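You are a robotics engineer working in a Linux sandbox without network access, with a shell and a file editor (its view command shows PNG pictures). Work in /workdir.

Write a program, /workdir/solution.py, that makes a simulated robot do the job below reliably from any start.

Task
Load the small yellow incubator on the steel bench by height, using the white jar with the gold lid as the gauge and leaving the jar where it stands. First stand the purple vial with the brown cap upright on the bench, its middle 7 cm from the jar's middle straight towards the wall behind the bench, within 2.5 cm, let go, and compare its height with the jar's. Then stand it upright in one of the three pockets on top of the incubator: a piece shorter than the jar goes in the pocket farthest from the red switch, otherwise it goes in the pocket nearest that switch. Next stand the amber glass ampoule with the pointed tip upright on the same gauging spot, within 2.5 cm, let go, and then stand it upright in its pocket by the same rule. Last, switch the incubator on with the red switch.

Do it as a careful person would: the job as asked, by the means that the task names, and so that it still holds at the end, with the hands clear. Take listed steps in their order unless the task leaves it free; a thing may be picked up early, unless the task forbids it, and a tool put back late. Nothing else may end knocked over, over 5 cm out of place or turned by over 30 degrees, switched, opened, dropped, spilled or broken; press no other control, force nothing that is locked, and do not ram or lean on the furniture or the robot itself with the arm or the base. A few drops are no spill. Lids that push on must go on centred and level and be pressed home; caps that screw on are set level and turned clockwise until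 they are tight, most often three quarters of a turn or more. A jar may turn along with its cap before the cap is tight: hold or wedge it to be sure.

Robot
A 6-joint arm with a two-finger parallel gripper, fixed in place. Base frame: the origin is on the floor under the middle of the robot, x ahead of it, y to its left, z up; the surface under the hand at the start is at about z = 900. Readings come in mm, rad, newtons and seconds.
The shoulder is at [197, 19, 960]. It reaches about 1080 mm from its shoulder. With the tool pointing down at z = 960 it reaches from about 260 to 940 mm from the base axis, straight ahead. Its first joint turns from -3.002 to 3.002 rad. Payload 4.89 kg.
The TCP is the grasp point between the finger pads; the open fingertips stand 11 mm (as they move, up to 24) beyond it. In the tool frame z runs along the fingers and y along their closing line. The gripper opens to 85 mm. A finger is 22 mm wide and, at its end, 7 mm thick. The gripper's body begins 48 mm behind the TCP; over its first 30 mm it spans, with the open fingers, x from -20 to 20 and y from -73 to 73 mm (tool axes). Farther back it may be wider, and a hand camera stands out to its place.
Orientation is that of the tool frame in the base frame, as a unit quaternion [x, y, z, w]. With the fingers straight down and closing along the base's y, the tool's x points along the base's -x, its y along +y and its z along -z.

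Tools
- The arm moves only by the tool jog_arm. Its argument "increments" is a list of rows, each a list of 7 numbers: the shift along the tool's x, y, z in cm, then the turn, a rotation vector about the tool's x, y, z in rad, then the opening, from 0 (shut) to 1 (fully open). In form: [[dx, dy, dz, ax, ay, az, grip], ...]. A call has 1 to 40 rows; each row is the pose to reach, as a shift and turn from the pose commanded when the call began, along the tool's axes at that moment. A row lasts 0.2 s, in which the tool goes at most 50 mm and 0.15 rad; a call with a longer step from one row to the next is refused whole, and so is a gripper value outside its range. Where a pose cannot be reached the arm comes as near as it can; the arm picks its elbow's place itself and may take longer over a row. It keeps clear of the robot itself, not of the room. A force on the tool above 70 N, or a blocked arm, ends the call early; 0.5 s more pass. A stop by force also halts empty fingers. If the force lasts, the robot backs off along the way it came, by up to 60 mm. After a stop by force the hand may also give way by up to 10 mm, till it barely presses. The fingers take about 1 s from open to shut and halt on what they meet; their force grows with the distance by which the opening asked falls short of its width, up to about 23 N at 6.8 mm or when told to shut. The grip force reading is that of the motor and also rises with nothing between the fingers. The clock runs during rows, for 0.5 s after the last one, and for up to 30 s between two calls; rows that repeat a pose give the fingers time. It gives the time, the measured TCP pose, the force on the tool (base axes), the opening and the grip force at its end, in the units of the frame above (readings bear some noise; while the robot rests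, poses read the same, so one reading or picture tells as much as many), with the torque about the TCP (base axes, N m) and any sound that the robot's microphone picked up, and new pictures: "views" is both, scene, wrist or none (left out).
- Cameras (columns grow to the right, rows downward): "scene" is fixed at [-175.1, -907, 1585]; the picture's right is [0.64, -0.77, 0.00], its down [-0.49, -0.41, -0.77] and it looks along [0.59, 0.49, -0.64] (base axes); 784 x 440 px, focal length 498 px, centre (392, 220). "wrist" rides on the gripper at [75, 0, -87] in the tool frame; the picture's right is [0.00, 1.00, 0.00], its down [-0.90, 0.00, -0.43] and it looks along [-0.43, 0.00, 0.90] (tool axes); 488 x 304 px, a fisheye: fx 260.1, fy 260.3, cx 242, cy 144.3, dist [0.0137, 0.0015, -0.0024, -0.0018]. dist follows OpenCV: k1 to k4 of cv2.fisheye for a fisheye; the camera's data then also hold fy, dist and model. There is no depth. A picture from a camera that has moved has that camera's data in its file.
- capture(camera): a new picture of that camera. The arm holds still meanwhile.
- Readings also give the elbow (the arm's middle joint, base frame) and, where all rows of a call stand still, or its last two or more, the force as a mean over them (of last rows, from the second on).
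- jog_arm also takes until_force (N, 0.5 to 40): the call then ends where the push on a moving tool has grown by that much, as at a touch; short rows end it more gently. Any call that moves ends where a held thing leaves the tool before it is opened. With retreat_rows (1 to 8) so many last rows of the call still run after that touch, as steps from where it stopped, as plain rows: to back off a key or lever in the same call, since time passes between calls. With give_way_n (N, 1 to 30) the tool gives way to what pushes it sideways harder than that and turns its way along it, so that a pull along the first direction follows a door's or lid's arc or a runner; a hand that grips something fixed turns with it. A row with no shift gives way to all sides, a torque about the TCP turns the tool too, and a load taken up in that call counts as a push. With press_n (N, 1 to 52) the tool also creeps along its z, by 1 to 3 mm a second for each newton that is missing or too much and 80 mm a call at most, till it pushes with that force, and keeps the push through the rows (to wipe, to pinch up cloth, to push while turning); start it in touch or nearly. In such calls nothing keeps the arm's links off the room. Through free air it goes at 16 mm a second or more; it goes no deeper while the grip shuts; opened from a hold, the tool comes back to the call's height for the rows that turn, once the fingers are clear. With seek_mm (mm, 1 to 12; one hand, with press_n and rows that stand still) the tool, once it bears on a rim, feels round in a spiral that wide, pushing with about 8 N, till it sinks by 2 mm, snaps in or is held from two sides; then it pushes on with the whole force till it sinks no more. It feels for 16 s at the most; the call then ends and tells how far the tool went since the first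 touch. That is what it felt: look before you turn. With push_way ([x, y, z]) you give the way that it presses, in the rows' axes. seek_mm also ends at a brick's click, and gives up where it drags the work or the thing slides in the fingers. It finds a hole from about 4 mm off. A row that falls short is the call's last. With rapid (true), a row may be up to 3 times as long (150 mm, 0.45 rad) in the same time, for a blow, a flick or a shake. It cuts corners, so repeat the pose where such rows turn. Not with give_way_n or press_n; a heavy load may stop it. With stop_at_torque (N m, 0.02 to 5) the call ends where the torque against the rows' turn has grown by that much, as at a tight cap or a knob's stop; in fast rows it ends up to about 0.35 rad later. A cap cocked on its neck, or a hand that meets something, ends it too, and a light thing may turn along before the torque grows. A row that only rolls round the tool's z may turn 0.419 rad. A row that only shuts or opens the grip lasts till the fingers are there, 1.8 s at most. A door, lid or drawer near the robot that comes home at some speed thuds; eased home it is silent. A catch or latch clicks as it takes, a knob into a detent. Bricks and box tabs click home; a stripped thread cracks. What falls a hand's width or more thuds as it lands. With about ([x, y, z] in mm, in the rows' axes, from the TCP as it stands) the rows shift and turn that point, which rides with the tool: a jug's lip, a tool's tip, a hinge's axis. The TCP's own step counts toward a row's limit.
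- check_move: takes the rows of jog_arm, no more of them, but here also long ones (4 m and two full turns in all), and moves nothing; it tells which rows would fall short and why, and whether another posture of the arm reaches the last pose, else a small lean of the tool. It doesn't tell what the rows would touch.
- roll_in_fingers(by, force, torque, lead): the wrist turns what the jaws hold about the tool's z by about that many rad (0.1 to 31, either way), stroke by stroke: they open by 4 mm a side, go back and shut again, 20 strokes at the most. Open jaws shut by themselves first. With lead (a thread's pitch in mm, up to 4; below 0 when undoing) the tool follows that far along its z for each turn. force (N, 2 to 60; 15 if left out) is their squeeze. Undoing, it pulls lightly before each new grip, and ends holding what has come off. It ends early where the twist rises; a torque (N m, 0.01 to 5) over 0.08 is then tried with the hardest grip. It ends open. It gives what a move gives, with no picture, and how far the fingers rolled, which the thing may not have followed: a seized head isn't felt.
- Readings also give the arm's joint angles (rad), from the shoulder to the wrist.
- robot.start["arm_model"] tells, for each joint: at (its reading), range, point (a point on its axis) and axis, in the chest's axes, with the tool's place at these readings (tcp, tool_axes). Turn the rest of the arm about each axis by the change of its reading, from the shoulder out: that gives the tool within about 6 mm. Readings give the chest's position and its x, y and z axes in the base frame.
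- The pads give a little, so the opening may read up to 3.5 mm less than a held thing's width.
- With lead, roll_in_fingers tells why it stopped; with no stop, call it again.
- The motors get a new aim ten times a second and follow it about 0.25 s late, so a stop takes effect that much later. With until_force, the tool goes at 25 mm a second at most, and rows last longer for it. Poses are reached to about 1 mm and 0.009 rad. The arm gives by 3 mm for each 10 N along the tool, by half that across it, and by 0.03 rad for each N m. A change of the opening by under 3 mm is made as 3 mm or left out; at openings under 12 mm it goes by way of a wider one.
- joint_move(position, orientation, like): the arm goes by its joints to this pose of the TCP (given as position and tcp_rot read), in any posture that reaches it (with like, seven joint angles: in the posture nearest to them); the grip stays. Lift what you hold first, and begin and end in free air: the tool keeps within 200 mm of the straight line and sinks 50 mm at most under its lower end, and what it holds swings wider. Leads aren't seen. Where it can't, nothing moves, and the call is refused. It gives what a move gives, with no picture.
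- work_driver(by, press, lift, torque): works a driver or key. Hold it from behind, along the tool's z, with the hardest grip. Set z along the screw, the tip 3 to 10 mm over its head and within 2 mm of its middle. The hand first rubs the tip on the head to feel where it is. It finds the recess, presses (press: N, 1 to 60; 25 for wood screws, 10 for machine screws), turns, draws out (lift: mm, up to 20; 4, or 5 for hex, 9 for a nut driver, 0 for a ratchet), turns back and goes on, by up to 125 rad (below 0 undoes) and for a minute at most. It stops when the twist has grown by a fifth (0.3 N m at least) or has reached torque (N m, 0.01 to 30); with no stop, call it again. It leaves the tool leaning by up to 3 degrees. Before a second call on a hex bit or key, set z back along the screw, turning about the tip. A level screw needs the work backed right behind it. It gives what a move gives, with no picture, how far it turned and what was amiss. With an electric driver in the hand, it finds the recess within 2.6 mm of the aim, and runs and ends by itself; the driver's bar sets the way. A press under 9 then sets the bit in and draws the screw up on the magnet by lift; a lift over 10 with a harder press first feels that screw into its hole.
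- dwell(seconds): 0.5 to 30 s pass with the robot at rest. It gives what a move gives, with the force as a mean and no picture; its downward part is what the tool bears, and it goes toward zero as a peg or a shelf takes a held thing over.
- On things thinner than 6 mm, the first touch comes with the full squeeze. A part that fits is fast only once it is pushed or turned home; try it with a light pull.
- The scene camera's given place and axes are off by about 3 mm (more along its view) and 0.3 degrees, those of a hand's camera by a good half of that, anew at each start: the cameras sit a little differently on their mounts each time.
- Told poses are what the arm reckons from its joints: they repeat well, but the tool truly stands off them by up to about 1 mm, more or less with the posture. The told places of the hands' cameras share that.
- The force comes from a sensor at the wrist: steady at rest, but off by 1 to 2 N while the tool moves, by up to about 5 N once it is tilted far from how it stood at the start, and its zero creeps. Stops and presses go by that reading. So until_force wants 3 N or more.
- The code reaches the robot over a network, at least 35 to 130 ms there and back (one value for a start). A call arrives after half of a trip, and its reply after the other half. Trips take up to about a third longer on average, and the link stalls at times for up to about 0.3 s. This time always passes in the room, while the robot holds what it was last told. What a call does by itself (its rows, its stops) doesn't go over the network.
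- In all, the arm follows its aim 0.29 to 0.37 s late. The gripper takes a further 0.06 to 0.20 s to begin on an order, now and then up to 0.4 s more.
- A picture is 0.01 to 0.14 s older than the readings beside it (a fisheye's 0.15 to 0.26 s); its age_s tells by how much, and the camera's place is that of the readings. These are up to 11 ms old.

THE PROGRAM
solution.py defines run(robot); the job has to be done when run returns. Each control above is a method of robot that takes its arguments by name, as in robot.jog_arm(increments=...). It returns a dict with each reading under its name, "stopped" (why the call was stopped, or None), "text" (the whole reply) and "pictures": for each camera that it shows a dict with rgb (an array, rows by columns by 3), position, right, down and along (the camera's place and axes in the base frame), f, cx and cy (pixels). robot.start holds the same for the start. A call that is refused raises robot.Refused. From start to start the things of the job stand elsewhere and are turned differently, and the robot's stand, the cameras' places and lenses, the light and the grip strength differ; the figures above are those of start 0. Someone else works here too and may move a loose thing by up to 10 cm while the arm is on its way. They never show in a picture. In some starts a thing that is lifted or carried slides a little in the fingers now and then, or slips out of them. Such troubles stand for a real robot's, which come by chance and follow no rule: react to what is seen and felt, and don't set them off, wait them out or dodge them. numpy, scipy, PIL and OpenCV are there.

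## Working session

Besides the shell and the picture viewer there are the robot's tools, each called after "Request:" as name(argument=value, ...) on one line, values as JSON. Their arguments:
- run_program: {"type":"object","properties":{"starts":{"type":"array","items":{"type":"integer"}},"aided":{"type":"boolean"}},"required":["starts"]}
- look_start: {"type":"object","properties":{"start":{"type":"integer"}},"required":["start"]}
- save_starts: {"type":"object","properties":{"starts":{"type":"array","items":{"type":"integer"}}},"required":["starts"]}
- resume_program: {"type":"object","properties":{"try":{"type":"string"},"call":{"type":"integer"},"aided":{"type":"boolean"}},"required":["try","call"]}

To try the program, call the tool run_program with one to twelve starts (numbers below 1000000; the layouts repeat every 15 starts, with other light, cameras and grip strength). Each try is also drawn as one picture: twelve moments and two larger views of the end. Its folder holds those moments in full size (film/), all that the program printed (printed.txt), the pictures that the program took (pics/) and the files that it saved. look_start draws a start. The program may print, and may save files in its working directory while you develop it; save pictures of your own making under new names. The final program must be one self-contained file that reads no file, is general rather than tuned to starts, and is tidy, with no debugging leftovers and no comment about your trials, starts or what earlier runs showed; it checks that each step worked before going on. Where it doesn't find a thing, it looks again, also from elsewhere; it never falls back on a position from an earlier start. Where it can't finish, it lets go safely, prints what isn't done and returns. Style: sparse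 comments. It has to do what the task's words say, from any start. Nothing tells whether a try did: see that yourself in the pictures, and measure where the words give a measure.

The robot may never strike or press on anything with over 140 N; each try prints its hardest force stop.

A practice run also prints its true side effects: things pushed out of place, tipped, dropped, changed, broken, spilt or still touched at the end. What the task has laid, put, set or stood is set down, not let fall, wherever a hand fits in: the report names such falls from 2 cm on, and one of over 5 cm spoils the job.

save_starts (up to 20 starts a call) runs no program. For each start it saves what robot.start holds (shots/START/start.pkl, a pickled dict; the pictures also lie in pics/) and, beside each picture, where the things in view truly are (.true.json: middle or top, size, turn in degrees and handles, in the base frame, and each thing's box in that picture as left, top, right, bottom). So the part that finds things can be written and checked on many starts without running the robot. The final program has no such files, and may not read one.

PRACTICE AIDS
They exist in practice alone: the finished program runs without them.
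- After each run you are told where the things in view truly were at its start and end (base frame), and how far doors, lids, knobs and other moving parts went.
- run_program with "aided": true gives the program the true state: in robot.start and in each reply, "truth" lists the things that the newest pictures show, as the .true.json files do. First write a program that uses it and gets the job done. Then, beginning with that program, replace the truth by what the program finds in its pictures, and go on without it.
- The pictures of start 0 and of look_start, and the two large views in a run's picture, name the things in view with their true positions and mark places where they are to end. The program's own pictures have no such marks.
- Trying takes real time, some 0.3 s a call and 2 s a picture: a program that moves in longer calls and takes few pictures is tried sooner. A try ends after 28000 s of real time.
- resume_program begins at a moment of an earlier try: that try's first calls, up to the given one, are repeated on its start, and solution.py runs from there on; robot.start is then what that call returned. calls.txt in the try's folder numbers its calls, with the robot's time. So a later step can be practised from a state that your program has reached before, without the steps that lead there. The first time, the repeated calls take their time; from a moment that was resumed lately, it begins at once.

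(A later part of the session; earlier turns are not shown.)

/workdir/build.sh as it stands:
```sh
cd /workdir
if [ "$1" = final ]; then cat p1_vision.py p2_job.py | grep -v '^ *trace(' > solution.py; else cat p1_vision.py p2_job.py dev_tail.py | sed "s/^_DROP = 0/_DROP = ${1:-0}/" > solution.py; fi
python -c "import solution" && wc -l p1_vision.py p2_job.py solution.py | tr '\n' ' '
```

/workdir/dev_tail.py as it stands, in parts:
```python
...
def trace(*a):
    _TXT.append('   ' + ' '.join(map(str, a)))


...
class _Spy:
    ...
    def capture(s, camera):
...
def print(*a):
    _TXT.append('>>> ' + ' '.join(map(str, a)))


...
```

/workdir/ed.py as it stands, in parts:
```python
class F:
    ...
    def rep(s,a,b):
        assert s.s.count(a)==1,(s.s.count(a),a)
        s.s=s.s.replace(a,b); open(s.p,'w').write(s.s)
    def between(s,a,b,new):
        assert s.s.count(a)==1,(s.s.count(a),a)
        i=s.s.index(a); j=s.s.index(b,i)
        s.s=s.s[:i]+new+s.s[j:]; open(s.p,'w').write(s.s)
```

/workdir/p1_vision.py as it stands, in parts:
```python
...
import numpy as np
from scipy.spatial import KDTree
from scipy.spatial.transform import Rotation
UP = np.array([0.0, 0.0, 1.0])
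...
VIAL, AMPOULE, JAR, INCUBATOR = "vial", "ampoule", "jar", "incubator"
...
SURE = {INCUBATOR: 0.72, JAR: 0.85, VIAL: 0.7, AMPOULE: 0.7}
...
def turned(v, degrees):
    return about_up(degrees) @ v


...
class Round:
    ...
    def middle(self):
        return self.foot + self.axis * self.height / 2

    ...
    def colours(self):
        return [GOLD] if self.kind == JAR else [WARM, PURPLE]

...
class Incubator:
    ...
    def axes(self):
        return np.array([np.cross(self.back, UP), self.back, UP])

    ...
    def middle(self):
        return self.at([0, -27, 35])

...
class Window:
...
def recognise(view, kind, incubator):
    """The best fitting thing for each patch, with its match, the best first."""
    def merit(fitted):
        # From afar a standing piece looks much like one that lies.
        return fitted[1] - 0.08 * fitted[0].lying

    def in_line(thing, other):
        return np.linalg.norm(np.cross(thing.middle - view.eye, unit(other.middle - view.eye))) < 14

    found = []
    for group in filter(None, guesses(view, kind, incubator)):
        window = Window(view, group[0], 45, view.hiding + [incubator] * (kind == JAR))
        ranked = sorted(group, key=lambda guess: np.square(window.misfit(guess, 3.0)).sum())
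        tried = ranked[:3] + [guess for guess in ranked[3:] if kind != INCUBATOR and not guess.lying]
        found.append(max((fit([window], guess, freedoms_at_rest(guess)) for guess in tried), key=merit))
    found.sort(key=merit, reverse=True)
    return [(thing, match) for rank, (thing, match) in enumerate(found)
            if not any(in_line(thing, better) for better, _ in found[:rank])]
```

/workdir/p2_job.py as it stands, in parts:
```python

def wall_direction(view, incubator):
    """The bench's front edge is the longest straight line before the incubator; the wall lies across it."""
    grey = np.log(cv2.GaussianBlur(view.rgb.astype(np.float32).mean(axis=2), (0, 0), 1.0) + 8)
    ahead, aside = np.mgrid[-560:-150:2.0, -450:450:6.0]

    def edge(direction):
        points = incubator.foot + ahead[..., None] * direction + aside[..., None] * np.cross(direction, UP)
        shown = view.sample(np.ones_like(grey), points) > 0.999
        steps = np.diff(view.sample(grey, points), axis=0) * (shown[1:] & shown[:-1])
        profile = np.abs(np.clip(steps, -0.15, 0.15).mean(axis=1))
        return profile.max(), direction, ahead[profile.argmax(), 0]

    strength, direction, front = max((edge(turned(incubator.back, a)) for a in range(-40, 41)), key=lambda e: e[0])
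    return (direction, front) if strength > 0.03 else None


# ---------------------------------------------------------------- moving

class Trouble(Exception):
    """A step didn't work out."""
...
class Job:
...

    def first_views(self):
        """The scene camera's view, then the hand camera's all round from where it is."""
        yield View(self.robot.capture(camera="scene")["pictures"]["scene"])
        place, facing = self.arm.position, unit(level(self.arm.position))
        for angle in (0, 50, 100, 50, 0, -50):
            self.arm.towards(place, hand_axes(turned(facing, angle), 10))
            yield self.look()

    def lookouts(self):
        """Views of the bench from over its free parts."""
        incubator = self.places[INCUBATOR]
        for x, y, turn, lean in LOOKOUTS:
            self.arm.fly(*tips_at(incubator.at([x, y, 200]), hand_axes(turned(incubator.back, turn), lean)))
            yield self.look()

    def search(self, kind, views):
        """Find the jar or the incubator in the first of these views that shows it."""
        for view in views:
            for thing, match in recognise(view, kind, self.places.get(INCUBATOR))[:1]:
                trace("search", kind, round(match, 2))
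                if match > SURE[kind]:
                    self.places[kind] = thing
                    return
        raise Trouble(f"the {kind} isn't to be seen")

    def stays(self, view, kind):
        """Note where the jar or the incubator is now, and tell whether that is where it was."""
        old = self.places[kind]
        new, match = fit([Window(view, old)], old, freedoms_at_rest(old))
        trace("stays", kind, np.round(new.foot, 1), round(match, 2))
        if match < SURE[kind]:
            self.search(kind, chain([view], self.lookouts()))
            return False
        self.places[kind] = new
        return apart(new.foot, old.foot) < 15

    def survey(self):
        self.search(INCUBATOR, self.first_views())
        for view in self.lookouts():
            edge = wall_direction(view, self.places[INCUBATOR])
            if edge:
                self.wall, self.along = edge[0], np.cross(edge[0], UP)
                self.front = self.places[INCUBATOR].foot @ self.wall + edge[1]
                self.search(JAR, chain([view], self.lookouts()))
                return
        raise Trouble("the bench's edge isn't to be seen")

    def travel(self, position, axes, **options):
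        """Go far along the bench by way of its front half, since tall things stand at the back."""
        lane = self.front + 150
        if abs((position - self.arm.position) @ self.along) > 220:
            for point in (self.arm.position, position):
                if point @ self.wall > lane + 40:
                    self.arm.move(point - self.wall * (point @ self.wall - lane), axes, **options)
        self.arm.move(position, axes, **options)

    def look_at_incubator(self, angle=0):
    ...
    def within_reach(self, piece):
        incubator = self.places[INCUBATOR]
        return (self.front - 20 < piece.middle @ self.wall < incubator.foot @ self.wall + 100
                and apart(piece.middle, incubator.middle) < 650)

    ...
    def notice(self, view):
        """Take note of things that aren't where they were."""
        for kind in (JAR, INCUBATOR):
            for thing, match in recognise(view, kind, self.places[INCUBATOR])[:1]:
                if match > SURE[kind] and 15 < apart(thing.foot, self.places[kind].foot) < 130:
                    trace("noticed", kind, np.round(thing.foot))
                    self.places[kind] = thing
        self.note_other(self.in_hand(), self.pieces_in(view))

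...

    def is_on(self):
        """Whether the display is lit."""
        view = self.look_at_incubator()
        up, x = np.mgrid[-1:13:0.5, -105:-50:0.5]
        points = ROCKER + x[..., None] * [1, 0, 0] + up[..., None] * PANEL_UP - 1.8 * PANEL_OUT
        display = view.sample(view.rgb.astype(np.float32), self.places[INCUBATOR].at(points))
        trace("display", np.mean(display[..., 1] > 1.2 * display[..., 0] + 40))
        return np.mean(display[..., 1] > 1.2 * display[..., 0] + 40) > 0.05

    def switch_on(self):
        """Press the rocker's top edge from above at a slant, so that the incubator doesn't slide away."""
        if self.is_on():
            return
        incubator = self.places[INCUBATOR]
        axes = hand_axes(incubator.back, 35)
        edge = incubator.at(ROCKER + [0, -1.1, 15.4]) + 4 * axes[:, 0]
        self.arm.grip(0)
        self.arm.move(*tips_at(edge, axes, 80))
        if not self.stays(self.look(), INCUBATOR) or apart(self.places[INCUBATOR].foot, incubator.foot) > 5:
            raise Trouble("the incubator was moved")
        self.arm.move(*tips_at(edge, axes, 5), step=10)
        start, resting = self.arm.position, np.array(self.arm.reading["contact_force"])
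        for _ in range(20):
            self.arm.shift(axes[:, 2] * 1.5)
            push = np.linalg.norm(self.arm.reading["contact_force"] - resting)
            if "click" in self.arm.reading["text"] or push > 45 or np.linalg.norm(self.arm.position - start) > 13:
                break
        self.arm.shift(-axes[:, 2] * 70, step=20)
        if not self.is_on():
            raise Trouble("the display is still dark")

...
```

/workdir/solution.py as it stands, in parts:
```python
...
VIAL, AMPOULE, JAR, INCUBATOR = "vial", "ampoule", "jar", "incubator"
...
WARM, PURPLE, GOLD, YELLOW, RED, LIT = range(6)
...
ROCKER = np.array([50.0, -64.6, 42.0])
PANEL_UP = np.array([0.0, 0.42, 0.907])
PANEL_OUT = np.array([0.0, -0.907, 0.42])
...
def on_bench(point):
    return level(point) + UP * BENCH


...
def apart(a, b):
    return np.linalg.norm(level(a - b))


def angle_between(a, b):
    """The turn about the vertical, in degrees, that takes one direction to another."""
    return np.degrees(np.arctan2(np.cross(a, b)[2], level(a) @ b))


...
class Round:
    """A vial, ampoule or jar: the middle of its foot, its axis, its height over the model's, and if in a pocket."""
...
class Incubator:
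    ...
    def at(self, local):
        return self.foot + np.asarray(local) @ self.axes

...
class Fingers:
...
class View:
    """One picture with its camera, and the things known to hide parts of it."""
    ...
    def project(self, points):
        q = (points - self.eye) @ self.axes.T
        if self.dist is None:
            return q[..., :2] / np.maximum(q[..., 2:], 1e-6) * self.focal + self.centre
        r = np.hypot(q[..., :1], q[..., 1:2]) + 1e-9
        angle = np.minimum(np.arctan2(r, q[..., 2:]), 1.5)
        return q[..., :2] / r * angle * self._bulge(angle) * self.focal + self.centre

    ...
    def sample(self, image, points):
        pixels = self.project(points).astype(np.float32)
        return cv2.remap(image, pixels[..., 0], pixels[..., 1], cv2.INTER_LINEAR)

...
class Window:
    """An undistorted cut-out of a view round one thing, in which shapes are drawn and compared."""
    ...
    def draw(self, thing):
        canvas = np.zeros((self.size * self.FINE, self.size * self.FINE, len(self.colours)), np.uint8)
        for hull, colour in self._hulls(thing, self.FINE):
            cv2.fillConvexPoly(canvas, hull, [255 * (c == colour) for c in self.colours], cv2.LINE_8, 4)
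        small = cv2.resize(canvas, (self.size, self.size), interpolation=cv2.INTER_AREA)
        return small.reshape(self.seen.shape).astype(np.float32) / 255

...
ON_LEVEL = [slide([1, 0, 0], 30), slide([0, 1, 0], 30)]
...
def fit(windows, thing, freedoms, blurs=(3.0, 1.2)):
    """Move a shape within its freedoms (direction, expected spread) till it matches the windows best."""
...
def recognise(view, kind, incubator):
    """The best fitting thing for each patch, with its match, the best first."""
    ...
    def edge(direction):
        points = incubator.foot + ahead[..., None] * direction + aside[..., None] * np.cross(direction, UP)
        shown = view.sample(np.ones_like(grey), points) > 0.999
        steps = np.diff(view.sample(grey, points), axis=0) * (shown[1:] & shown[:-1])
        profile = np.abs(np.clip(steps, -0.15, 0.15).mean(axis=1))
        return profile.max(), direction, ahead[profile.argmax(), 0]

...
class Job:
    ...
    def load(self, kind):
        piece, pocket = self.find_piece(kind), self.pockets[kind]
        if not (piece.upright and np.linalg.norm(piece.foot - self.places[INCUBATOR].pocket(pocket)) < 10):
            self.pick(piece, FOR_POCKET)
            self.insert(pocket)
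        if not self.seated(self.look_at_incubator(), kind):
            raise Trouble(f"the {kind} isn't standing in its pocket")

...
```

View /workdir/runs/018_start102/film.png

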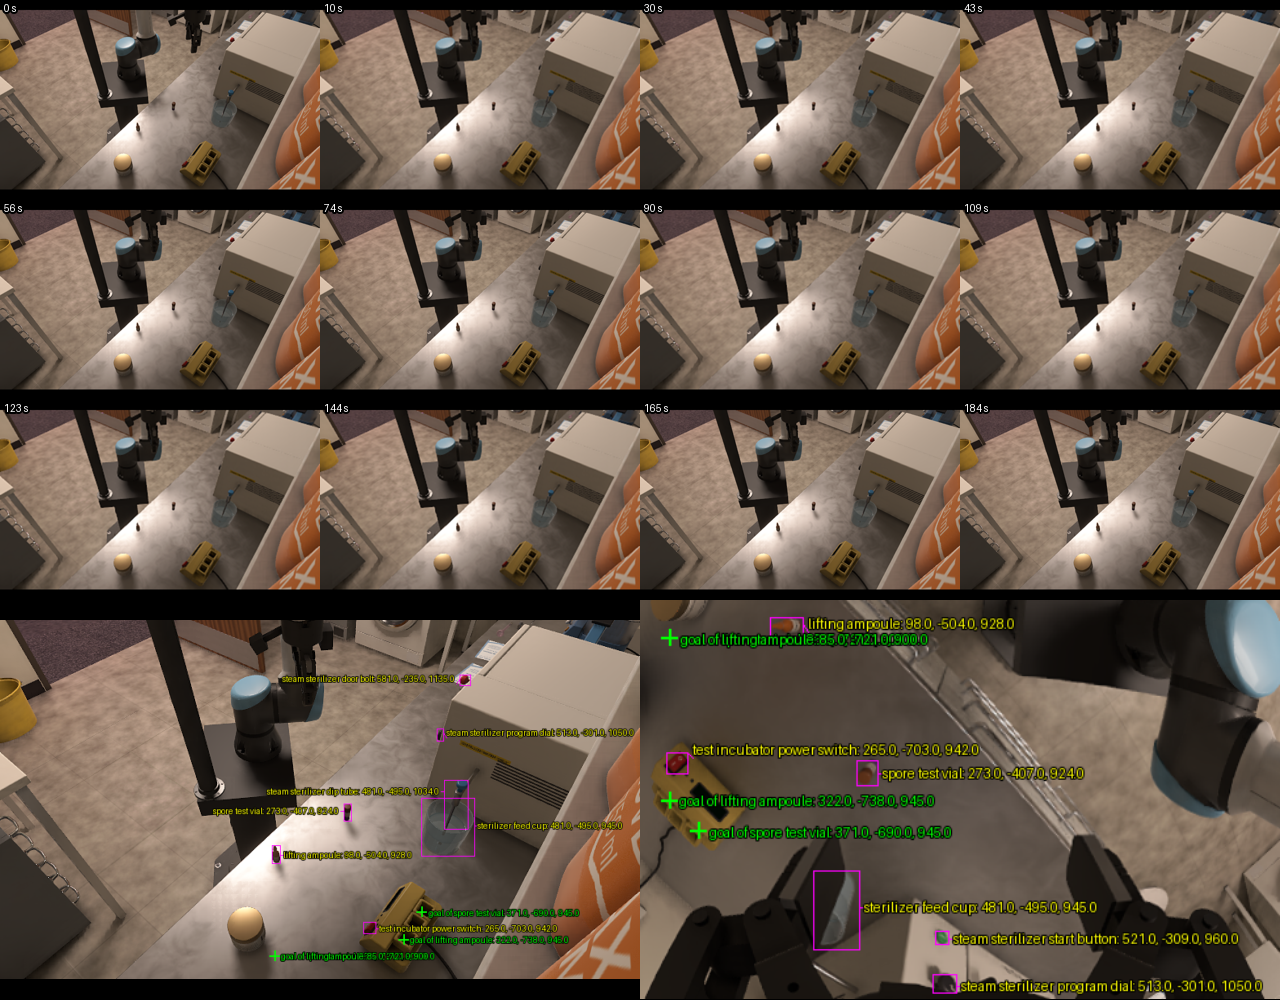

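```bash
cd /workdir && cat > ld.py <<'E'
import json,numpy as np
from PIL import Image
def ld(path):
    d=json.load(open(path+'.json')); d['rgb']=np.array(Image.open(path+'.png').convert('RGB')); return d
E
cat runs/018_start102/pics/001_scene.json; python - <<'E'
from solution import *
from ld import ld
for n in ('001_scene','090_scene','000_wrist'):
    v=View(ld('runs/018_start102/pics/'+n))
    print(n,[(np.round(t.foot),np.round(t.back,2),round(m,2)) for t,m in recognise(v,INCUBATOR,None)])
E
grep -n "jog_arm" runs/018_start102/calls.txt | head -3; ls runs/018_start102/pics | wc -l
```

```text
{"position": [134.2, -1014.4, 1680.1], "right": [0.9919, -0.1268, 0.0], "down": [-0.0961, -0.7515, -0.6527], "along": [0.0827, 0.6474, -0.7577], "f": 506.0, "cx": 392.0, "cy": 220.0, "age_s": 0.036}001_scene [(array([-616.,   81.,  900.]), array([0.9 , 0.45, 0.  ]), 0.9), (array([ 347., -721.,  900.]), array([ 0.69, -0.72,  0.  ]), 0.85), (array([ 674., -258.,  900.]), array([0.63, 0.78, 0.  ]), 0.14)]
090_scene [(array([-615.,   80.,  900.]), array([0.89, 0.45, 0.  ]), 0.89), (array([ 347., -721.,  900.]), array([ 0.7 , -0.72,  0.  ]), 0.86), (array([ 673., -258.,  900.]), array([0.63, 0.78, 0.  ]), 0.14)]
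000_wrist [(array([ 344., -713.,  900.]), array([ 0.71, -0.7 ,  0.  ]), 0.91), (array([ 793., -522.,  900.]), array([-0.35, -0.94,  0.  ]), 0.15)]
12:12 3.8 s jog_arm
24:24 6.0 s jog_arm
36:36 8.3 s jog_arm
164
```

View /workdir/runs/018_start102/pics/001_scene.png

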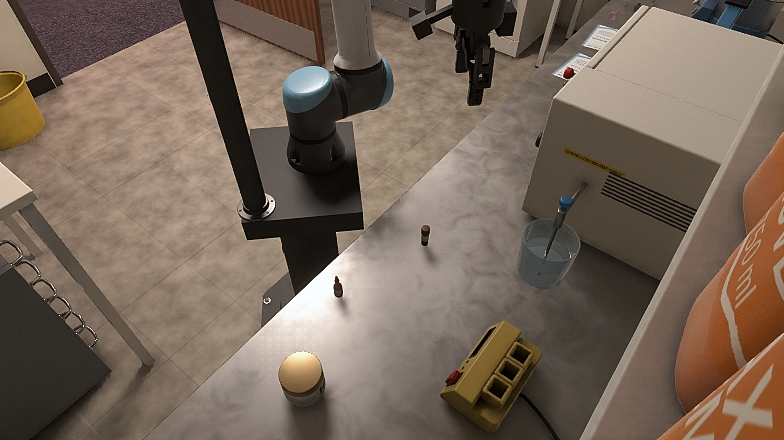

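Request:
save_starts(starts=[200,201,202,203,204,205,206,207,208,209,210,211,212,213,214,215,216,217,218,219])

```text
shots/200: start.pkl, pics/000_scene.true.json, pics/000_wrist.true.json
shots/201: start.pkl, pics/000_scene.true.json, pics/000_wrist.true.json
shots/202: start.pkl, pics/000_scene.true.json, pics/000_wrist.true.json
shots/203: start.pkl, pics/000_scene.true.json, pics/000_wrist.true.json
shots/204: start.pkl, pics/000_scene.true.json, pics/000_wrist.true.json
shots/205: start.pkl, pics/000_scene.true.json, pics/000_wrist.true.json
shots/206: start.pkl, pics/000_scene.true.json, pics/000_wrist.true.json
shots/207: start.pkl, pics/000_scene.true.json, pics/000_wrist.true.json
shots/208: start.pkl, pics/000_scene.true.json, pics/000_wrist.true.json
shots/209: start.pkl, pics/000_scene.true.json, pics/000_wrist.true.json
shots/210: start.pkl, pics/000_scene.true.json, pics/000_wrist.true.json
shots/211: start.pkl, pics/000_scene.true.json, pics/000_wrist.true.json
shots/212: start.pkl, pics/000_scene.true.json, pics/000_wrist.true.json
shots/213: start.pkl, pics/000_scene.true.json, pics/000_wrist.true.json
shots/214: start.pkl, pics/000_scene.true.json, pics/000_wrist.true.json
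shots/215: start.pkl, pics/000_scene.true.json, pics/000_wrist.true.json
shots/216: start.pkl, pics/000_scene.true.json, pics/000_wrist.true.json
shots/217: start.pkl, pics/000_scene.true.json, pics/000_wrist.true.json
shots/218: start.pkl, pics/000_scene.true.json, pics/000_wrist.true.json
shots/219: start.pkl, pics/000_scene.true.json, pics/000_wrist.true.json
```

Request:
save_starts(starts=[220,221,222,223,224,225,226,227,228,229,230,231,232,233,234,235,236,237,238,239])

```text
shots/220: start.pkl, pics/000_scene.true.json, pics/000_wrist.true.json
shots/221: start.pkl, pics/000_scene.true.json, pics/000_wrist.true.json
shots/222: start.pkl, pics/000_scene.true.json, pics/000_wrist.true.json
shots/223: start.pkl, pics/000_scene.true.json, pics/000_wrist.true.json
shots/224: start.pkl, pics/000_scene.true.json, pics/000_wrist.true.json
shots/225: start.pkl, pics/000_scene.true.json, pics/000_wrist.true.json
shots/226: start.pkl, pics/000_scene.true.json, pics/000_wrist.true.json
shots/227: start.pkl, pics/000_scene.true.json, pics/000_wrist.true.json
shots/228: start.pkl, pics/000_scene.true.json, pics/000_wrist.true.json
shots/229: start.pkl, pics/000_scene.true.json, pics/000_wrist.true.json
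shots/230: start.pkl, pics/000_scene.true.json, pics/000_wrist.true.json
shots/231: start.pkl, pics/000_scene.true.json, pics/000_wrist.true.json
shots/232: start.pkl, pics/000_scene.true.json, pics/000_wrist.true.json
shots/233: start.pkl, pics/000_scene.true.json, pics/000_wrist.true.json
shots/234: start.pkl, pics/000_scene.true.json, pics/000_wrist.true.json
shots/235: start.pkl, pics/000_scene.true.json, pics/000_wrist.true.json
shots/236: start.pkl, pics/000_scene.true.json, pics/000_wrist.true.json
shots/237: start.pkl, pics/000_scene.true.json, pics/000_wrist.true.json
shots/238: start.pkl, pics/000_scene.true.json, pics/000_wrist.true.json
shots/239: start.pkl, pics/000_scene.true.json, pics/000_wrist.true.json
```

Request:
save_starts(starts=[240,241,242,243,244,245,246,247,248,249,250,251,252,253,254,255,256,257,258,259])

```text
shots/240: start.pkl, pics/000_scene.true.json, pics/000_wrist.true.json
shots/241: start.pkl, pics/000_scene.true.json, pics/000_wrist.true.json
shots/242: start.pkl, pics/000_scene.true.json, pics/000_wrist.true.json
shots/243: start.pkl, pics/000_scene.true.json, pics/000_wrist.true.json
shots/244: start.pkl, pics/000_scene.true.json, pics/000_wrist.true.json
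shots/245: start.pkl, pics/000_scene.true.json, pics/000_wrist.true.json
shots/246: start.pkl, pics/000_scene.true.json, pics/000_wrist.true.json
shots/247: start.pkl, pics/000_scene.true.json, pics/000_wrist.true.json
shots/248: start.pkl, pics/000_scene.true.json, pics/000_wrist.true.json
shots/249: start.pkl, pics/000_scene.true.json, pics/000_wrist.true.json
shots/250: start.pkl, pics/000_scene.true.json, pics/000_wrist.true.json
shots/251: start.pkl, pics/000_scene.true.json, pics/000_wrist.true.json
shots/252: start.pkl, pics/000_scene.true.json, pics/000_wrist.true.json
shots/253: start.pkl, pics/000_scene.true.json, pics/000_wrist.true.json
shots/254: start.pkl, pics/000_scene.true.json, pics/000_wrist.true.json
shots/255: start.pkl, pics/000_scene.true.json, pics/000_wrist.true.json
shots/256: start.pkl, pics/000_scene.true.json, pics/000_wrist.true.json
shots/257: start.pkl, pics/000_scene.true.json, pics/000_wrist.true.json
shots/258: start.pkl, pics/000_scene.true.json, pics/000_wrist.true.json
shots/259: start.pkl, pics/000_scene.true.json, pics/000_wrist.true.json
```

Request:
save_starts(starts=[260,261,262,263,264,265,266,267,268,269,270,271,272,273,274,275,276,277,278,102])

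```text
shots/260: start.pkl, pics/000_scene.true.json, pics/000_wrist.true.json
shots/261: start.pkl, pics/000_scene.true.json, pics/000_wrist.true.json
shots/262: start.pkl, pics/000_scene.true.json, pics/000_wrist.true.json
shots/263: start.pkl, pics/000_scene.true.json, pics/000_wrist.true.json
shots/264: start.pkl, pics/000_scene.true.json, pics/000_wrist.true.json
shots/265: start.pkl, pics/000_scene.true.json, pics/000_wrist.true.json
shots/266: start.pkl, pics/000_scene.true.json, pics/000_wrist.true.json
shots/267: start.pkl, pics/000_scene.true.json, pics/000_wrist.true.json
shots/268: start.pkl, pics/000_scene.true.json, pics/000_wrist.true.json
shots/269: start.pkl, pics/000_scene.true.json, pics/000_wrist.true.json
shots/270: start.pkl, pics/000_scene.true.json, pics/000_wrist.true.json
shots/271: start.pkl, pics/000_scene.true.json, pics/000_wrist.true.json
shots/272: start.pkl, pics/000_scene.true.json, pics/000_wrist.true.json
shots/273: start.pkl, pics/000_scene.true.json, pics/000_wrist.true.json
shots/274: start.pkl, pics/000_scene.true.json, pics/000_wrist.true.json
shots/275: start.pkl, pics/000_scene.true.json, pics/000_wrist.true.json
shots/276: start.pkl, pics/000_scene.true.json, pics/000_wrist.true.json
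shots/277: start.pkl, pics/000_scene.true.json, pics/000_wrist.true.json
shots/278: start.pkl, pics/000_scene.true.json, pics/000_wrist.true.json
shots/102: start.pkl, pics/000_scene.true.json, pics/000_wrist.true.json
```

```bash
cd /workdir && nproc && ls shots | wc -l && md5sum solution.py final_v1.py && cat > ev5.py <<'E'
import sys,glob,json,pickle,os
from multiprocessing import Pool
from solution import *
cv2.setNumThreads(1)
def truth(d):
    for c in ('scene','wrist'):
        T=json.load(open(f'{d}/pics/000_{c}.true.json'))
        T=T if isinstance(T,list) else T.get('things',T)
        P={t['name']:np.array(t.get('centre',t.get('middle',t.get('top'))),float) for t in T if 'pocket' in t['name']}
        if len(P)>=2: return on_bench((P['test incubator left pocket']+P['test incubator right pocket'])/2)
def one(d):
    s=pickle.load(open(d+'/start.pkl','rb')); t=truth(d); out=[]
    for c in ('scene','wrist'):
        hid=[Fingers(np.array(s['position'],float),Rotation.from_quat(s['tcp_rot']).as_matrix(),85)] if c=='wrist' else []
        v=View(s['pictures'][c],hid)
        for th,m in recognise(v,INCUBATOR,None):
            up,x=np.mgrid[-12:13:2.0,-8:9:2.0]
            pts=ROCKER+x[...,None]*[1,0,0]+up[...,None]*PANEL_UP+4*PANEL_OUT
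            red=v.sample(v.maps[...,RED],th.at(pts)).mean()
            out.append((int(d[6:]),c,round(m,2),round(float(red),2),round(apart(th.foot,t),1),round(angle_between(np.array([1,-1,0.]),th.back))))
    return out,(int(d[6:]),np.round(np.array(s['position'])),np.round(t))
if __name__=='__main__':
    R=Pool().map(one,sorted(glob.glob('shots/*'),key=lambda d:int(d[6:])))
    pickle.dump(R,open('ev5.pkl','wb'))
    A=[r for o,_ in R for r in o]
    for c in ('scene','wrist'):
        T=[a for a in A if a[1]==c and a[4]<30]
        print(c,'true seen',len(T),'of',len(R),'match',np.percentile([a[2] for a in T],[0,5,25,50,100]),'red',np.percentile([a[3] for a in T],[0,5,25,50,100]))
        G=[a for a in T if a[2]>0.72]
        print('  sure',len(G),'err',np.percentile([a[4] for a in G],[50,95,100]),'ang',np.percentile([abs(a[5]) for a in G],[50,95,100]),'low red',[a for a in G if a[3]<0.3])
        print('  false',[a for a in A if a[1]==c and a[4]>=30 and a[2]>0.45])
E
time python ev5.py
```

```text
2
100
dd2484cedda0a02285521a65fd22ee35  solution.py
dd2484cedda0a02285521a65fd22ee35  final_v1.py
scene true seen 98 of 100 match [0.63  0.827 0.87  0.9   0.95 ] red [0.49   0.637  0.7225 0.785  0.89  ]
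  sure 96 err [ 5.55 10.55 13.3 ] ang [0. 1. 1.] low red []
  false [(102, 'scene', 0.89, 0.0, np.float64(1248.1), 71), (239, 'scene', 0.57, 0.0, np.float64(785.7), -151), (255, 'scene', 0.73, 0.0, np.float64(1320.7), 70), (266, 'scene', 0.65, 0.0, np.float64(89.8), -171), (272, 'scene', 0.74, 0.0, np.float64(72.6), -175)]
wrist true seen 69 of 100 match [0.09 0.26 0.69 0.91 0.94] red [0.   0.   0.   0.8  0.95]
  sure 49 err [3.2  7.08 7.7 ] ang [0. 2. 5.] low red [(216, 'wrist', 0.75, 0.0, np.float64(2.7), 1), (232, 'wrist', 0.77, 0.0, np.float64(5.3), -5), (264, 'wrist', 0.93, 0.08, np.float64(3.4), 1)]
  false [(1, 'wrist', 0.75, 0.0, np.float64(46.3), 172), (11, 'wrist', 0.51, 0.0, np.float64(49.6), 159), (14, 'wrist', 0.52, 0.0, np.float64(818.0), 146), (203, 'wrist', 0.47, 0.0, np.float64(838.0), 148), (213, 'wrist', 0.83, 0.0, np.float64(35.3), 76), (215, 'wrist', 0.75, 0.0, np.float64(43.6), -76), (229, 'wrist', 0.5, 0.0, np.float64(854.4), 120), (235, 'wrist', 0.66, 0.0, np.float64(39.6), -81), (245, 'wrist', 0.74, 0.0, np.float64(42.9), 171), (252, 'wrist', 0.61, 0.0, np.float64(46.0), 163), (254, 'wrist', 0.57, 0.0, np.float64(817.8), 143), (259, 'wrist', 0.58, 0.0, np.float64(40.4), 81), (268, 'wrist', 0.57, 0.0, np.float64(859.7), 132)]
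real	1m2.429s
user	2m1.400s
sys	0m0.938s
```

```bash
cd /workdir && cat ed.py && python - <<'E'
from ed import F
p=F('p1_vision.py')
p.rep('''            if not any(in_line(thing, better) for better, _ in found[:rank])]
''','''            if not any(in_line(thing, better) for better, _ in found[:rank])]


def panel_patch(incubator, x, up, out):
    """A grid of points on the incubator's panel, over these ranges from the rocker's middle."""
    x, up = np.mgrid[x[0]:x[1]:0.5, up[0]:up[1]:0.5][..., None]
    return incubator.at(ROCKER + x * [1, 0, 0] + up * PANEL_UP + out * PANEL_OUT)


def shows_switch(view, incubator):
    return view.sample(view.maps[..., RED], panel_patch(incubator, (-8, 8), (-12, 12), 4)).mean() > 0.25


def display_lit(view, incubator):
    display = view.sample(view.rgb.astype(np.float32), panel_patch(incubator, (-105, -50), (-1, 13), -1.8))
    return np.mean(display[..., 1] > 1.2 * display[..., 0] + 40) > 0.05
''')
q=F('p2_job.py')
q.between('    def search(self, kind, views):','    def stays(self, view, kind):','''    def sighting(self, view, kind):
        """The jar or the incubator if this view shows it for sure: other things in the room have their colours."""
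        for thing, match in recognise(view, kind, self.places.get(INCUBATOR)):
            trace("sighting", kind, np.round(thing.foot), round(match, 2))
            if match > SURE[kind] and (self.within_reach(thing) if kind == JAR else shows_switch(view, thing)):
                return thing
        return None

    def search(self, kind, views):
        """Find the jar or the incubator in the first of these views that shows it."""
        for view in views:
            thing = self.sighting(view, kind)
            if thing:
                self.places[kind] = thing
                return
        raise Trouble(f"the {kind} isn't to be seen")

''')
q.rep('''            for thing, match in recognise(view, kind, self.places[INCUBATOR])[:1]:
                if match > SURE[kind] and 15 < apart(thing.foot, self.places[kind].foot) < 130:
                    trace("noticed", kind, np.round(thing.foot))
                    self.places[kind] = thing
''','''            thing = self.sighting(view, kind)
            if thing and 15 < apart(thing.foot, self.places[kind].foot) < 130:
                trace("noticed", kind, np.round(thing.foot))
                self.places[kind] = thing
''')
q.between('    def is_on(self):','    def switch_on(self):','''    def is_on(self):
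        view = self.look_at_incubator()
        return display_lit(view, self.places[INCUBATOR])

''')
E
grep -n "def search" -B10 -A14 p2_job.py; grep -n "def is_on" -A8 p2_job.py; sh build.sh
cat > ev6.py <<'E'
import sys,glob,pickle
from multiprocessing import Pool
from solution import *
from ld import ld
cv2.setNumThreads(1)
W=np.array([1,-1,0.])/2**.5
def prof(view,inc):
    grey = np.log(cv2.GaussianBlur(view.rgb.astype(np.float32).mean(axis=2), (0, 0), 1.0) + 8)
    ahead, aside = np.mgrid[-560:-150:2.0, -450:450:6.0]
    out=[]
    for a in range(-40,41):
        d=turned(W,a)
        points = inc.foot + ahead[..., None] * d + aside[..., None] * np.cross(d, UP)
        shown = view.sample(np.ones_like(grey), points) > 0.999
        steps = np.diff(view.sample(grey, points), axis=0) * (shown[1:] & shown[:-1])
        p = np.abs(np.clip(steps, -0.15, 0.15).mean(axis=1))
        out.append((p.max(),a,ahead[p.argmax(),0]))
    b=max(out); o=max(x for x in out if abs(x[1])>5)
    return round(float(b[0]),3),b[1],int(b[2]),round(float(o[0]),3),o[1]
def one(d):
    fs=sorted(glob.glob(d+'/pics/*.json'))
    fs=[f[:-5] for f in fs if 'true' not in f and not f.split('/')[-1].startswith('000')]
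    inc=None
    for i,f in enumerate(fs[:8]):
        p=ld(f); v=View(p)
        if inc is not None and 'wrist' in f and v.eye[2]<1260 and abs(v.axes[0]@W)<0.2 and (v.eye-inc.foot)@W<-300:
            return d,prof(v,inc),prof(View(ld(fs[0])),inc)
        if inc is None:
            inc=next((t for t,m in recognise(v,INCUBATOR,None) if m>0.72 and shows_switch(v,t)),None)
    return d,None,None
if __name__=='__main__':
    for r in Pool().map(one,sorted(sum((glob.glob(p) for p in sys.argv[1:]),[]))): print(r[0][5:],*r[1:])
E
time python ev6.py 'runs/01[34578]*'
```

```text
class F:
    def __init__(s,p): s.p=p; s.s=open(p).read()
    def rep(s,a,b):
        assert s.s.count(a)==1,(s.s.count(a),a)
        s.s=s.s.replace(a,b); open(s.p,'w').write(s.s)
    def between(s,a,b,new):
        assert s.s.count(a)==1,(s.s.count(a),a)
        i=s.s.index(a); j=s.s.index(b,i)
        s.s=s.s[:i]+new+s.s[j:]; open(s.p,'w').write(s.s)
167-            yield self.look()
168-
169-    def sighting(self, view, kind):
170-        """The jar or the incubator if this view shows it for sure: other things in the room have their colours."""
171-        for thing, match in recognise(view, kind, self.places.get(INCUBATOR)):
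172-            trace("sighting", kind, np.round(thing.foot), round(match, 2))
173-            if match > SURE[kind] and (self.within_reach(thing) if kind == JAR else shows_switch(view, thing)):
174-                return thing
175-        return None
176-
177:    def search(self, kind, views):
178-        """Find the jar or the incubator in the first of these views that shows it."""
179-        for view in views:
180-            thing = self.sighting(view, kind)
181-            if thing:
182-                self.places[kind] = thing
183-                return
184-        raise Trouble(f"the {kind} isn't to be seen")
185-
186-    def stays(self, view, kind):
187-        """Note where the jar or the incubator is now, and tell whether that is where it was."""
188-        old = self.places[kind]
189-        new, match = fit([Window(view, old)], old, freedoms_at_rest(old))
190-        trace("stays", kind, np.round(new.foot, 1), round(match, 2))
191-        if match < SURE[kind]:
632:    def is_on(self):
633-        view = self.look_at_incubator()
634-        return display_lit(view, self.places[INCUBATOR])
635-
636-    def switch_on(self):
637-        """Press the rocker's top edge from above at a slant, so that the incubator doesn't slide away."""
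638-        if self.is_on():
639-            return
640-        incubator = self.places[INCUBATOR]
   473 p1_vision.py    705 p2_job.py   1266 solution.py   2444 total 
real	0m21.236s
user	0m39.187s
sys	0m0.400s
```

```bash
cd /workdir && sh build.sh final; echo; python ev6.py 'runs/01[34578]*'
```

```text
   473 p1_vision.py    705 p2_job.py   1165 solution.py   2343 total 
013_start13 (0.079, 0, -388, 0.052, -37) (0.069, 0, -384, 0.037, 17)
013_start20 (0.089, 0, -392, 0.047, -36) (0.044, -1, -384, 0.024, -40)
013_start9 (0.108, 0, -382, 0.047, -36) (0.069, 0, -386, 0.022, -27)
014_start12 (0.102, 0, -384, 0.044, -37) (0.081, 0, -394, 0.038, -27)
014_start14 (0.067, 0, -394, 0.043, -36) (0.067, 0, -386, 0.027, 34)
014_start20 (0.087, 0, -392, 0.046, -36) (0.044, -1, -384, 0.024, -40)
014_start21 (0.088, 0, -386, 0.046, -38) (0.048, 0, -386, 0.037, 34)
014_start24 (0.079, 0, -390, 0.047, -36) (0.058, -1, -390, 0.023, 9)
015_start25 (0.095, 0, -392, 0.046, -37) (0.043, 1, -388, 0.026, 40)
015_start26 (0.1, 0, -388, 0.043, -36) (0.093, 0, -380, 0.041, -32)
015_start27 (0.088, 0, -390, 0.044, -36) (0.085, 0, -390, 0.028, 34)
015_start28 (0.065, 0, -388, 0.051, -37) (0.087, 0, -386, 0.032, -14)
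015_start29 (0.074, 0, -386, 0.043, -38) (0.097, 0, -400, 0.049, -27)
015_start30 (0.085, 0, -384, 0.045, -38) (0.038, 1, -390, 0.037, 34)
015_start31 (0.076, 0, -390, 0.045, -36) (0.068, 0, -382, 0.037, -12)
015_start32 (0.097, 0, -388, 0.042, -36) (0.097, 0, -382, 0.044, -34)
017_start35 (0.092, 0, -390, 0.044, -36) (0.038, 0, -386, 0.025, 36)
017_start36 (0.093, 0, -392, 0.042, -34) (0.082, 0, -388, 0.021, 16)
017_start37 (0.08, 0, -386, 0.042, -37) (0.049, 0, -386, 0.027, -40)
017_start38 (0.084, 0, -388, 0.042, -36) (0.082, 0, -388, 0.024, -6)
017_start39 (0.08, 0, -388, 0.047, -37) (0.039, 1, -390, 0.02, -15)
017_start40 (0.1, 0, -386, 0.047, -35) (0.036, -1, -380, 0.026, 28)
017_start41 (0.081, 0, -384, 0.046, -37) (0.045, 0, -384, 0.024, -10)
017_start42 (0.082, 0, -382, 0.044, -36) (0.052, 0, -388, 0.022, -40)
018_start100 (0.106, 0, -390, 0.046, -38) (0.103, 0, -384, 0.025, -35)
018_start101 (0.076, 0, -386, 0.046, -37) (0.063, 0, -386, 0.029, 37)
018_start102 None None
018_start103 (0.079, 0, -388, 0.049, -37) (0.029, -2, -524, 0.028, 8)
018_start104 (0.089, 0, -386, 0.044, -37) (0.091, 0, -390, 0.03, -23)
018_start105 (0.087, 0, -388, 0.043, -38) (0.097, 0, -384, 0.042, -33)
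018_start106 (0.091, 0, -388, 0.044, -38) (0.039, -1, -388, 0.028, 29)
018_start107 (0.101, 0, -386, 0.044, -39) (0.049, 0, -388, 0.028, 39)
018_start108 (0.087, 0, -392, 0.049, -37) (0.092, 0, -388, 0.044, -38)
018_start109 (0.064, -1, -392, 0.047, -38) (0.071, 0, -390, 0.025, 19)
018_start110 (0.109, 0, -386, 0.045, -36) (0.05, 0, -384, 0.023, 7)
018_start111 (0.107, 0, -382, 0.045, -38) (0.049, 1, -382, 0.034, 33)
```

```bash
cd /workdir && ls runs/018_start109/pics | head -12; python - <<'E'
from solution import *
from ld import ld
from PIL import Image
import glob
W=np.array([1,-1,0.])/2**.5
ims=[]
for d,foot in (('runs/018_start109',[453,-749.5,900]),('runs/015_start28',[417,-714,900])):
    f=sorted(f for f in glob.glob(d+'/pics/*wrist.json') if '/000' not in f)[0][:-5]
    v=View(ld(f)); im=v.rgb.copy(); foot=np.array(foot,float)
    grey = np.log(cv2.GaussianBlur(v.rgb.astype(np.float32).mean(axis=2), (0, 0), 1.0) + 8)
    ahead, aside = np.mgrid[-560:-150:2.0, -450:450:6.0]
    for a,c in ((0,(0,255,0)),(-37,(255,0,0))):
        dd=turned(W,a); P=foot+ahead[...,None]*dd+aside[...,None]*np.cross(dd,UP)
        sh=v.sample(np.ones_like(grey),P)>0.999
        pr=np.abs(np.clip(np.diff(v.sample(grey,P),axis=0)*(sh[1:]&sh[:-1]),-.15,.15).mean(axis=1))
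        for q in v.project(P[pr.argmax()]): cv2.circle(im,tuple(int(x) for x in q),1,c,-1)
    ims.append(im)
Image.fromarray(np.hstack(ims)).save('v/edge.png')
E
```

```text
000_scene.json
000_scene.png
000_wrist.json
000_wrist.png
001_scene.json
001_scene.png
004_wrist.json
004_wrist.png
007_wrist.json
007_wrist.png
009_wrist.json
009_wrist.png
```

View /workdir/v/edge.png

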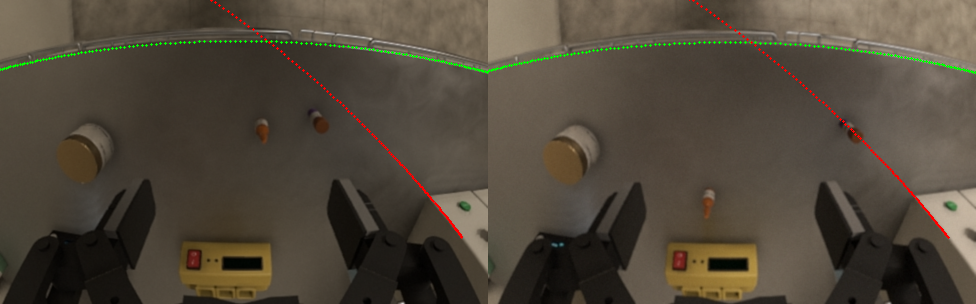

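```bash
cd /workdir && python - <<'E'
from ed import F
q=F('p2_job.py')
q.between('def wall_direction(view, incubator):','# ---------------------------------------------------------------- moving','''def bench_edge(views, incubator):
    """The way to the wall and the front edge's place along it, from the line that stands out in several views."""
    turns = np.arange(-40, 41)
    ahead, aside = np.mgrid[-560:-150:2.0, -450:450:6.0][..., None]
    votes = np.zeros((len(turns), len(ahead) - 1))
    for earlier, view in enumerate(views):
        grey = np.log(cv2.GaussianBlur(view.rgb.astype(np.float32).mean(axis=2), (0, 0), 1.0) + 8)
        for turn, row in zip(turns, votes):
            wall = turned(incubator.back, turn)
            points = incubator.foot + ahead * wall + aside * np.cross(wall, UP)
            shown = view.sample(np.ones_like(grey), points) > 0.999
            steps = np.diff(view.sample(grey, points), axis=0) * (shown[1:] & shown[:-1])
            row += maximum_filter1d(np.abs(np.clip(steps, -0.15, 0.15).mean(axis=1)), 5)
        best, place = np.unravel_index(votes.argmax(), votes.shape)
        if earlier and votes[best, place] > 1.5 * votes[abs(turns - turns[best]) > 6].max():
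            wall = turned(incubator.back, turns[best])
            return wall, incubator.foot @ wall + ahead[place, 0, 0]
    return None


''')
q.between('    def first_views(self):','        place, facing = self.arm.position','''    def overview(self):
        return View(self.robot.capture(camera="scene")["pictures"]["scene"])

    def look_round(self):
        """Views all round from where the hand is."""
''')
q.between('    def survey(self):','    def travel(self','''    def survey(self):
        overview = self.overview()
        self.search(INCUBATOR, chain([overview], self.look_round()))
        edge = bench_edge(chain([overview], self.lookouts()), self.places[INCUBATOR])
        if not edge:
            raise Trouble("the bench's edge isn't to be seen")
        trace("edge", np.round(edge[0], 3), round(edge[1] - self.places[INCUBATOR].foot @ edge[0]))
        self.wall, self.front = edge
        self.along = np.cross(self.wall, UP)
        self.search(JAR, self.lookouts())

''')
p=F('p1_vision.py')
p.rep('from scipy.spatial import KDTree','from scipy.ndimage import maximum_filter1d\nfrom scipy.spatial import KDTree')
E
sh build.sh final; echo; cat > ev6.py <<'E'
import sys,glob,pickle
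from multiprocessing import Pool
import solution
from solution import *
from ld import ld
cv2.setNumThreads(1)
W=np.array([1,-1,0.])/2**.5
src=open('solution.py').read(); i=src.index('def bench_edge'); j=src.index('# -----',i)
exec(src[i:j].replace('def bench_edge','def be').replace('        if earlier and','        M.append(round(float(votes[best, place]/votes[abs(turns - turns[best]) > 6].max()),2))\n        if earlier and'))
def one(d):
    global M; M=[]
    fs=sorted(glob.glob(d+'/pics/*.json'))
    fs=[f[:-5] for f in fs if 'true' not in f and not f.split('/')[-1].startswith('000')]
    inc=None
    for i,f in enumerate(fs[:8]):
        p=ld(f); v=View(p)
        if inc is not None and 'wrist' in f and v.eye[2]<1260 and abs(v.axes[0]@W)<0.2 and (v.eye-inc.foot)@W<-300:
            e=be([View(ld(fs[0])),v],inc)
            return d,M,e and (round(angle_between(W,e[0]),1),round(e[1]-inc.foot@e[0]))
        if inc is None:
            inc=next((t for t,m in recognise(v,INCUBATOR,None) if m>0.72 and shows_switch(v,t)),None)
    return d,None,None
if __name__=='__main__':
    for r in Pool().map(one,sorted(sum((glob.glob(p) for p in sys.argv[1:]),[]))): print(r[0][5:],*r[1:],end=' | ')
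E
python ev6.py 'runs/01[34578]*' | sed 's/np.float64//g'; echo; sed -n '/def overview/,/def lookouts/p' solution.py
```

```text
   474 p1_vision.py    711 p2_job.py   1171 solution.py   2356 total 
013_start13 [1.84, 2.3] ((0.5), -386) | 013_start20 [1.99, 2.53] ((0.1), -392) | 013_start9 [2.22, 2.74] ((0.5), -386) | 014_start12 [2.08, 2.48] ((0.7), -388) | 014_start14 [2.32, 2.84] ((-0.1), -390) | 014_start20 [1.99, 2.49] ((0.1), -392) | 014_start21 [1.48, 2.76] ((0.3), -390) | 014_start24 [2.28, 2.31] ((-0.4), -390) | 015_start25 [1.7, 2.12] ((-0.6), -388) | 015_start26 [2.36, 2.84] ((-0.2), -384) | 015_start27 [3.35, 3.48] ((0.3), -394) | 015_start28 [2.16, 2.11] ((-0.5), -390) | 015_start29 [1.69, 2.46] ((0.3), -390) | 015_start30 [1.03, 2.4] ((0.2), -388) | 015_start31 [2.36, 2.85] ((-0.3), -386) | 015_start32 [1.77, 1.67] ((0.6), -392) | 017_start35 [1.4, 2.33] ((-0.2), -390) | 017_start36 [4.09, 3.96] ((0.2), -392) | 017_start37 [1.73, 2.69] ((-0.6), -386) | 017_start38 [3.75, 3.24] ((-0.1), -392) | 017_start39 [1.66, 2.03] ((0.3), -392) | 017_start40 [1.4, 2.24] ((-0.0), -386) | 017_start41 [2.55, 2.87] ((0.5), -392) | 017_start42 [2.35, 2.67] ((-0.0), -386) | 018_start100 [3.94, 3.0] ((0.1), -388) | 018_start101 [2.05, 2.48] ((-0.4), -392) | 018_start102 None None | 018_start103 [1.04, 1.82] ((0.3), -392) | 018_start104 [3.06, 3.62] ((0.1), -390) | 018_start105 [2.05, 2.2] ((-0.3), -388) | 018_start106 [1.36, 2.12] ((-0.3), -388) | 018_start107 [1.67, 2.4] ((0.4), -390) | 018_start108 [1.93, 1.64] ((0.5), -390) | 018_start109 [3.14, 2.62] ((0.1), -392) | 018_start110 [1.91, 2.47] ((0.4), -390) | 018_start111 [1.41, 3.14] ((0.1), -384) | 
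    def overview(self):
        return View(self.robot.capture(camera="scene")["pictures"]["scene"])

    def look_round(self):
        """Views all round from where the hand is."""
        place, facing = self.arm.position, unit(level(self.arm.position))
        for angle in (0, 50, 100, 50, 0, -50):
            self.arm.towards(place, hand_axes(turned(facing, angle), 10))
            yield self.look()

    def lookouts(self):
```

```bash
cd /workdir && cat > ev7.py <<'E'
import sys,glob,json,pickle,os
from multiprocessing import Pool
from solution import *
cv2.setNumThreads(1)
NM={'spore test vial':VIAL,'lifting ampoule':AMPOULE,'jar of firming cream':JAR}
def one(d):
    s=pickle.load(open(d+'/start.pkl','rb'))
    T=json.load(open(f'{d}/pics/000_wrist.true.json')); T=T if isinstance(T,list) else T.get('things',T)
    hid=[Fingers(np.array(s['position'],float),Rotation.from_quat(s['tcp_rot']).as_matrix(),85)]
    v=View(s['pictures']['wrist'],hid); out={}
    for t in T:
        if t['name'] in NM:
            th=Round(NM[t['name']],on_bench(np.array(t.get('centre',t.get('middle')),float)),UP)
            w=Window(v,th); dr=w.draw(th); vis=(dr*w.free).sum()/max(dr.sum(),1)
            if vis>0.9: out[th.kind]=round(fit([w],th,ON_LEVEL)[1],2)
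    rgb=v.rgb.astype(float); g=rgb[...,1]; lo,hi=np.percentile(g,[35,95]); u=rgb[(g>=lo)&(g<=hi)]
    med=np.median(u,axis=0)
    hp=g-cv2.GaussianBlur(g,(0,0),1.0)
    return int(d[6:]),out,np.round(med).astype(int).tolist(),round(float(np.median(abs(hp))),2),round(float(np.percentile(abs(hp),99)/med[1]),3),round(float((rgb.max(axis=2)>250).mean()),3)
if __name__=='__main__':
    R=Pool().map(one,sorted(glob.glob('shots/*'),key=lambda d:int(d[6:])))
    for k in (VIAL,AMPOULE,JAR):
        L=sorted((r[1][k],r[0]) for r in R if k in r[1]); print(k,len(L),'median',L[len(L)//2][0],'worst',L[:8])
    f=lambda key,n=4:[(r[0],r[2],r[3],r[4],r[5]) for r in sorted(R,key=key)[:n]]
    print('dark',f(lambda r:r[2][1])); print('bright',f(lambda r:-r[2][1])); print('warm',f(lambda r:r[2][2]/r[2][0])); print('cool',f(lambda r:-r[2][2]/r[2][0]))
    print('green',f(lambda r:(r[2][0]+r[2][2])/r[2][1]));print('magenta',f(lambda r:-(r[2][0]+r[2][2])/r[2][1]))
    print('noisy',f(lambda r:-r[3]/r[2][1])); print('soft',f(lambda r:r[4])); print('glare',f(lambda r:-r[5]))
E
python ev7.py
```

```text
vial 59 median 0.71 worst [(0.51, 267), (0.52, 253), (0.53, 228), (0.54, 248), (0.55, 233), (0.57, 201), (0.6, 221), (0.6, 236)]
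ampoule 55 median 0.73 worst [(0.47, 233), (0.47, 235), (0.49, 225), (0.59, 210), (0.6, 202), (0.6, 263), (0.61, 0), (0.61, 236)]
jar 36 median 0.93 worst [(0.73, 217), (0.77, 214), (0.85, 242), (0.87, 2), (0.87, 250), (0.88, 3), (0.89, 270), (0.9, 19)]
dark [(228, [57, 50, 44], 0.71, 0.15, 0.0), (266, [68, 57, 47], 1.05, 0.199, 0.0), (251, [64, 59, 50], 0.54, 0.265, 0.0), (236, [68, 61, 51], 0.93, 0.15, 0.0)]
bright [(232, [144, 128, 111], 1.06, 0.176, 0.004), (268, [127, 120, 105], 0.9, 0.127, 0.0), (224, [127, 111, 100], 0.63, 0.156, 0.001), (254, [126, 111, 91], 0.93, 0.147, 0.0)]
warm [(243, [80, 67, 55], 0.51, 0.19, 0.0), (266, [68, 57, 47], 1.05, 0.199, 0.0), (240, [80, 68, 56], 0.67, 0.272, 0.0), (257, [117, 98, 82], 0.92, 0.145, 0.0)]
cool [(12, [88, 81, 75], 1.15, 0.224, 0.0), (229, [113, 105, 96], 0.58, 0.085, 0.0), (239, [104, 98, 88], 0.65, 0.154, 0.001), (273, [83, 78, 70], 0.68, 0.222, 0.0)]
green [(205, [80, 74, 62], 0.96, 0.198, 0.0), (210, [82, 78, 68], 0.68, 0.186, 0.0), (211, [83, 78, 67], 0.48, 0.152, 0.0), (261, [86, 79, 66], 0.7, 0.081, 0.0)]
magenta [(102, [105, 88, 75], 0.73, 0.283, 0.0), (224, [127, 111, 100], 0.63, 0.156, 0.001), (277, [120, 104, 92], 0.62, 0.191, 0.0), (222, [98, 83, 71], 0.78, 0.234, 0.0)]
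noisy [(9, [81, 69, 57], 1.47, 0.212, 0.0), (11, [81, 73, 61], 1.53, 0.28, 0.0), (248, [75, 68, 60], 1.41, 0.244, 0.0), (13, [75, 66, 54], 1.27, 0.294, 0.0)]
soft [(262, [110, 99, 85], 0.54, 0.079, 0.0), (261, [86, 79, 66], 0.7, 0.081, 0.0), (229, [113, 105, 96], 0.58, 0.085, 0.0), (242, [109, 100, 85], 1.27, 0.089, 0.0)]
glare [(226, [110, 99, 85], 0.82, 0.227, 0.008), (265, [98, 87, 77], 0.49, 0.16, 0.008), (232, [144, 128, 111], 1.06, 0.176, 0.004), (203, [119, 105, 87], 1.01, 0.18, 0.002)]
```

```bash
cd /workdir && python - <<'E'
from solution import *
from ld import ld
from PIL import Image
rows=[]
for n in (217,214,233,228):
    v=View(ld(f'shots/{n}/pics/000_wrist'))
    m=v.maps; vis=np.dstack([np.maximum(m[...,WARM],m[...,RED]),m[...,GOLD],m[...,PURPLE]])
    rows.append(np.hstack([v.rgb,(vis*255).astype(np.uint8)]))
Image.fromarray(np.vstack(rows)).save('v/a.png')
E
```

```text
(no output)
```

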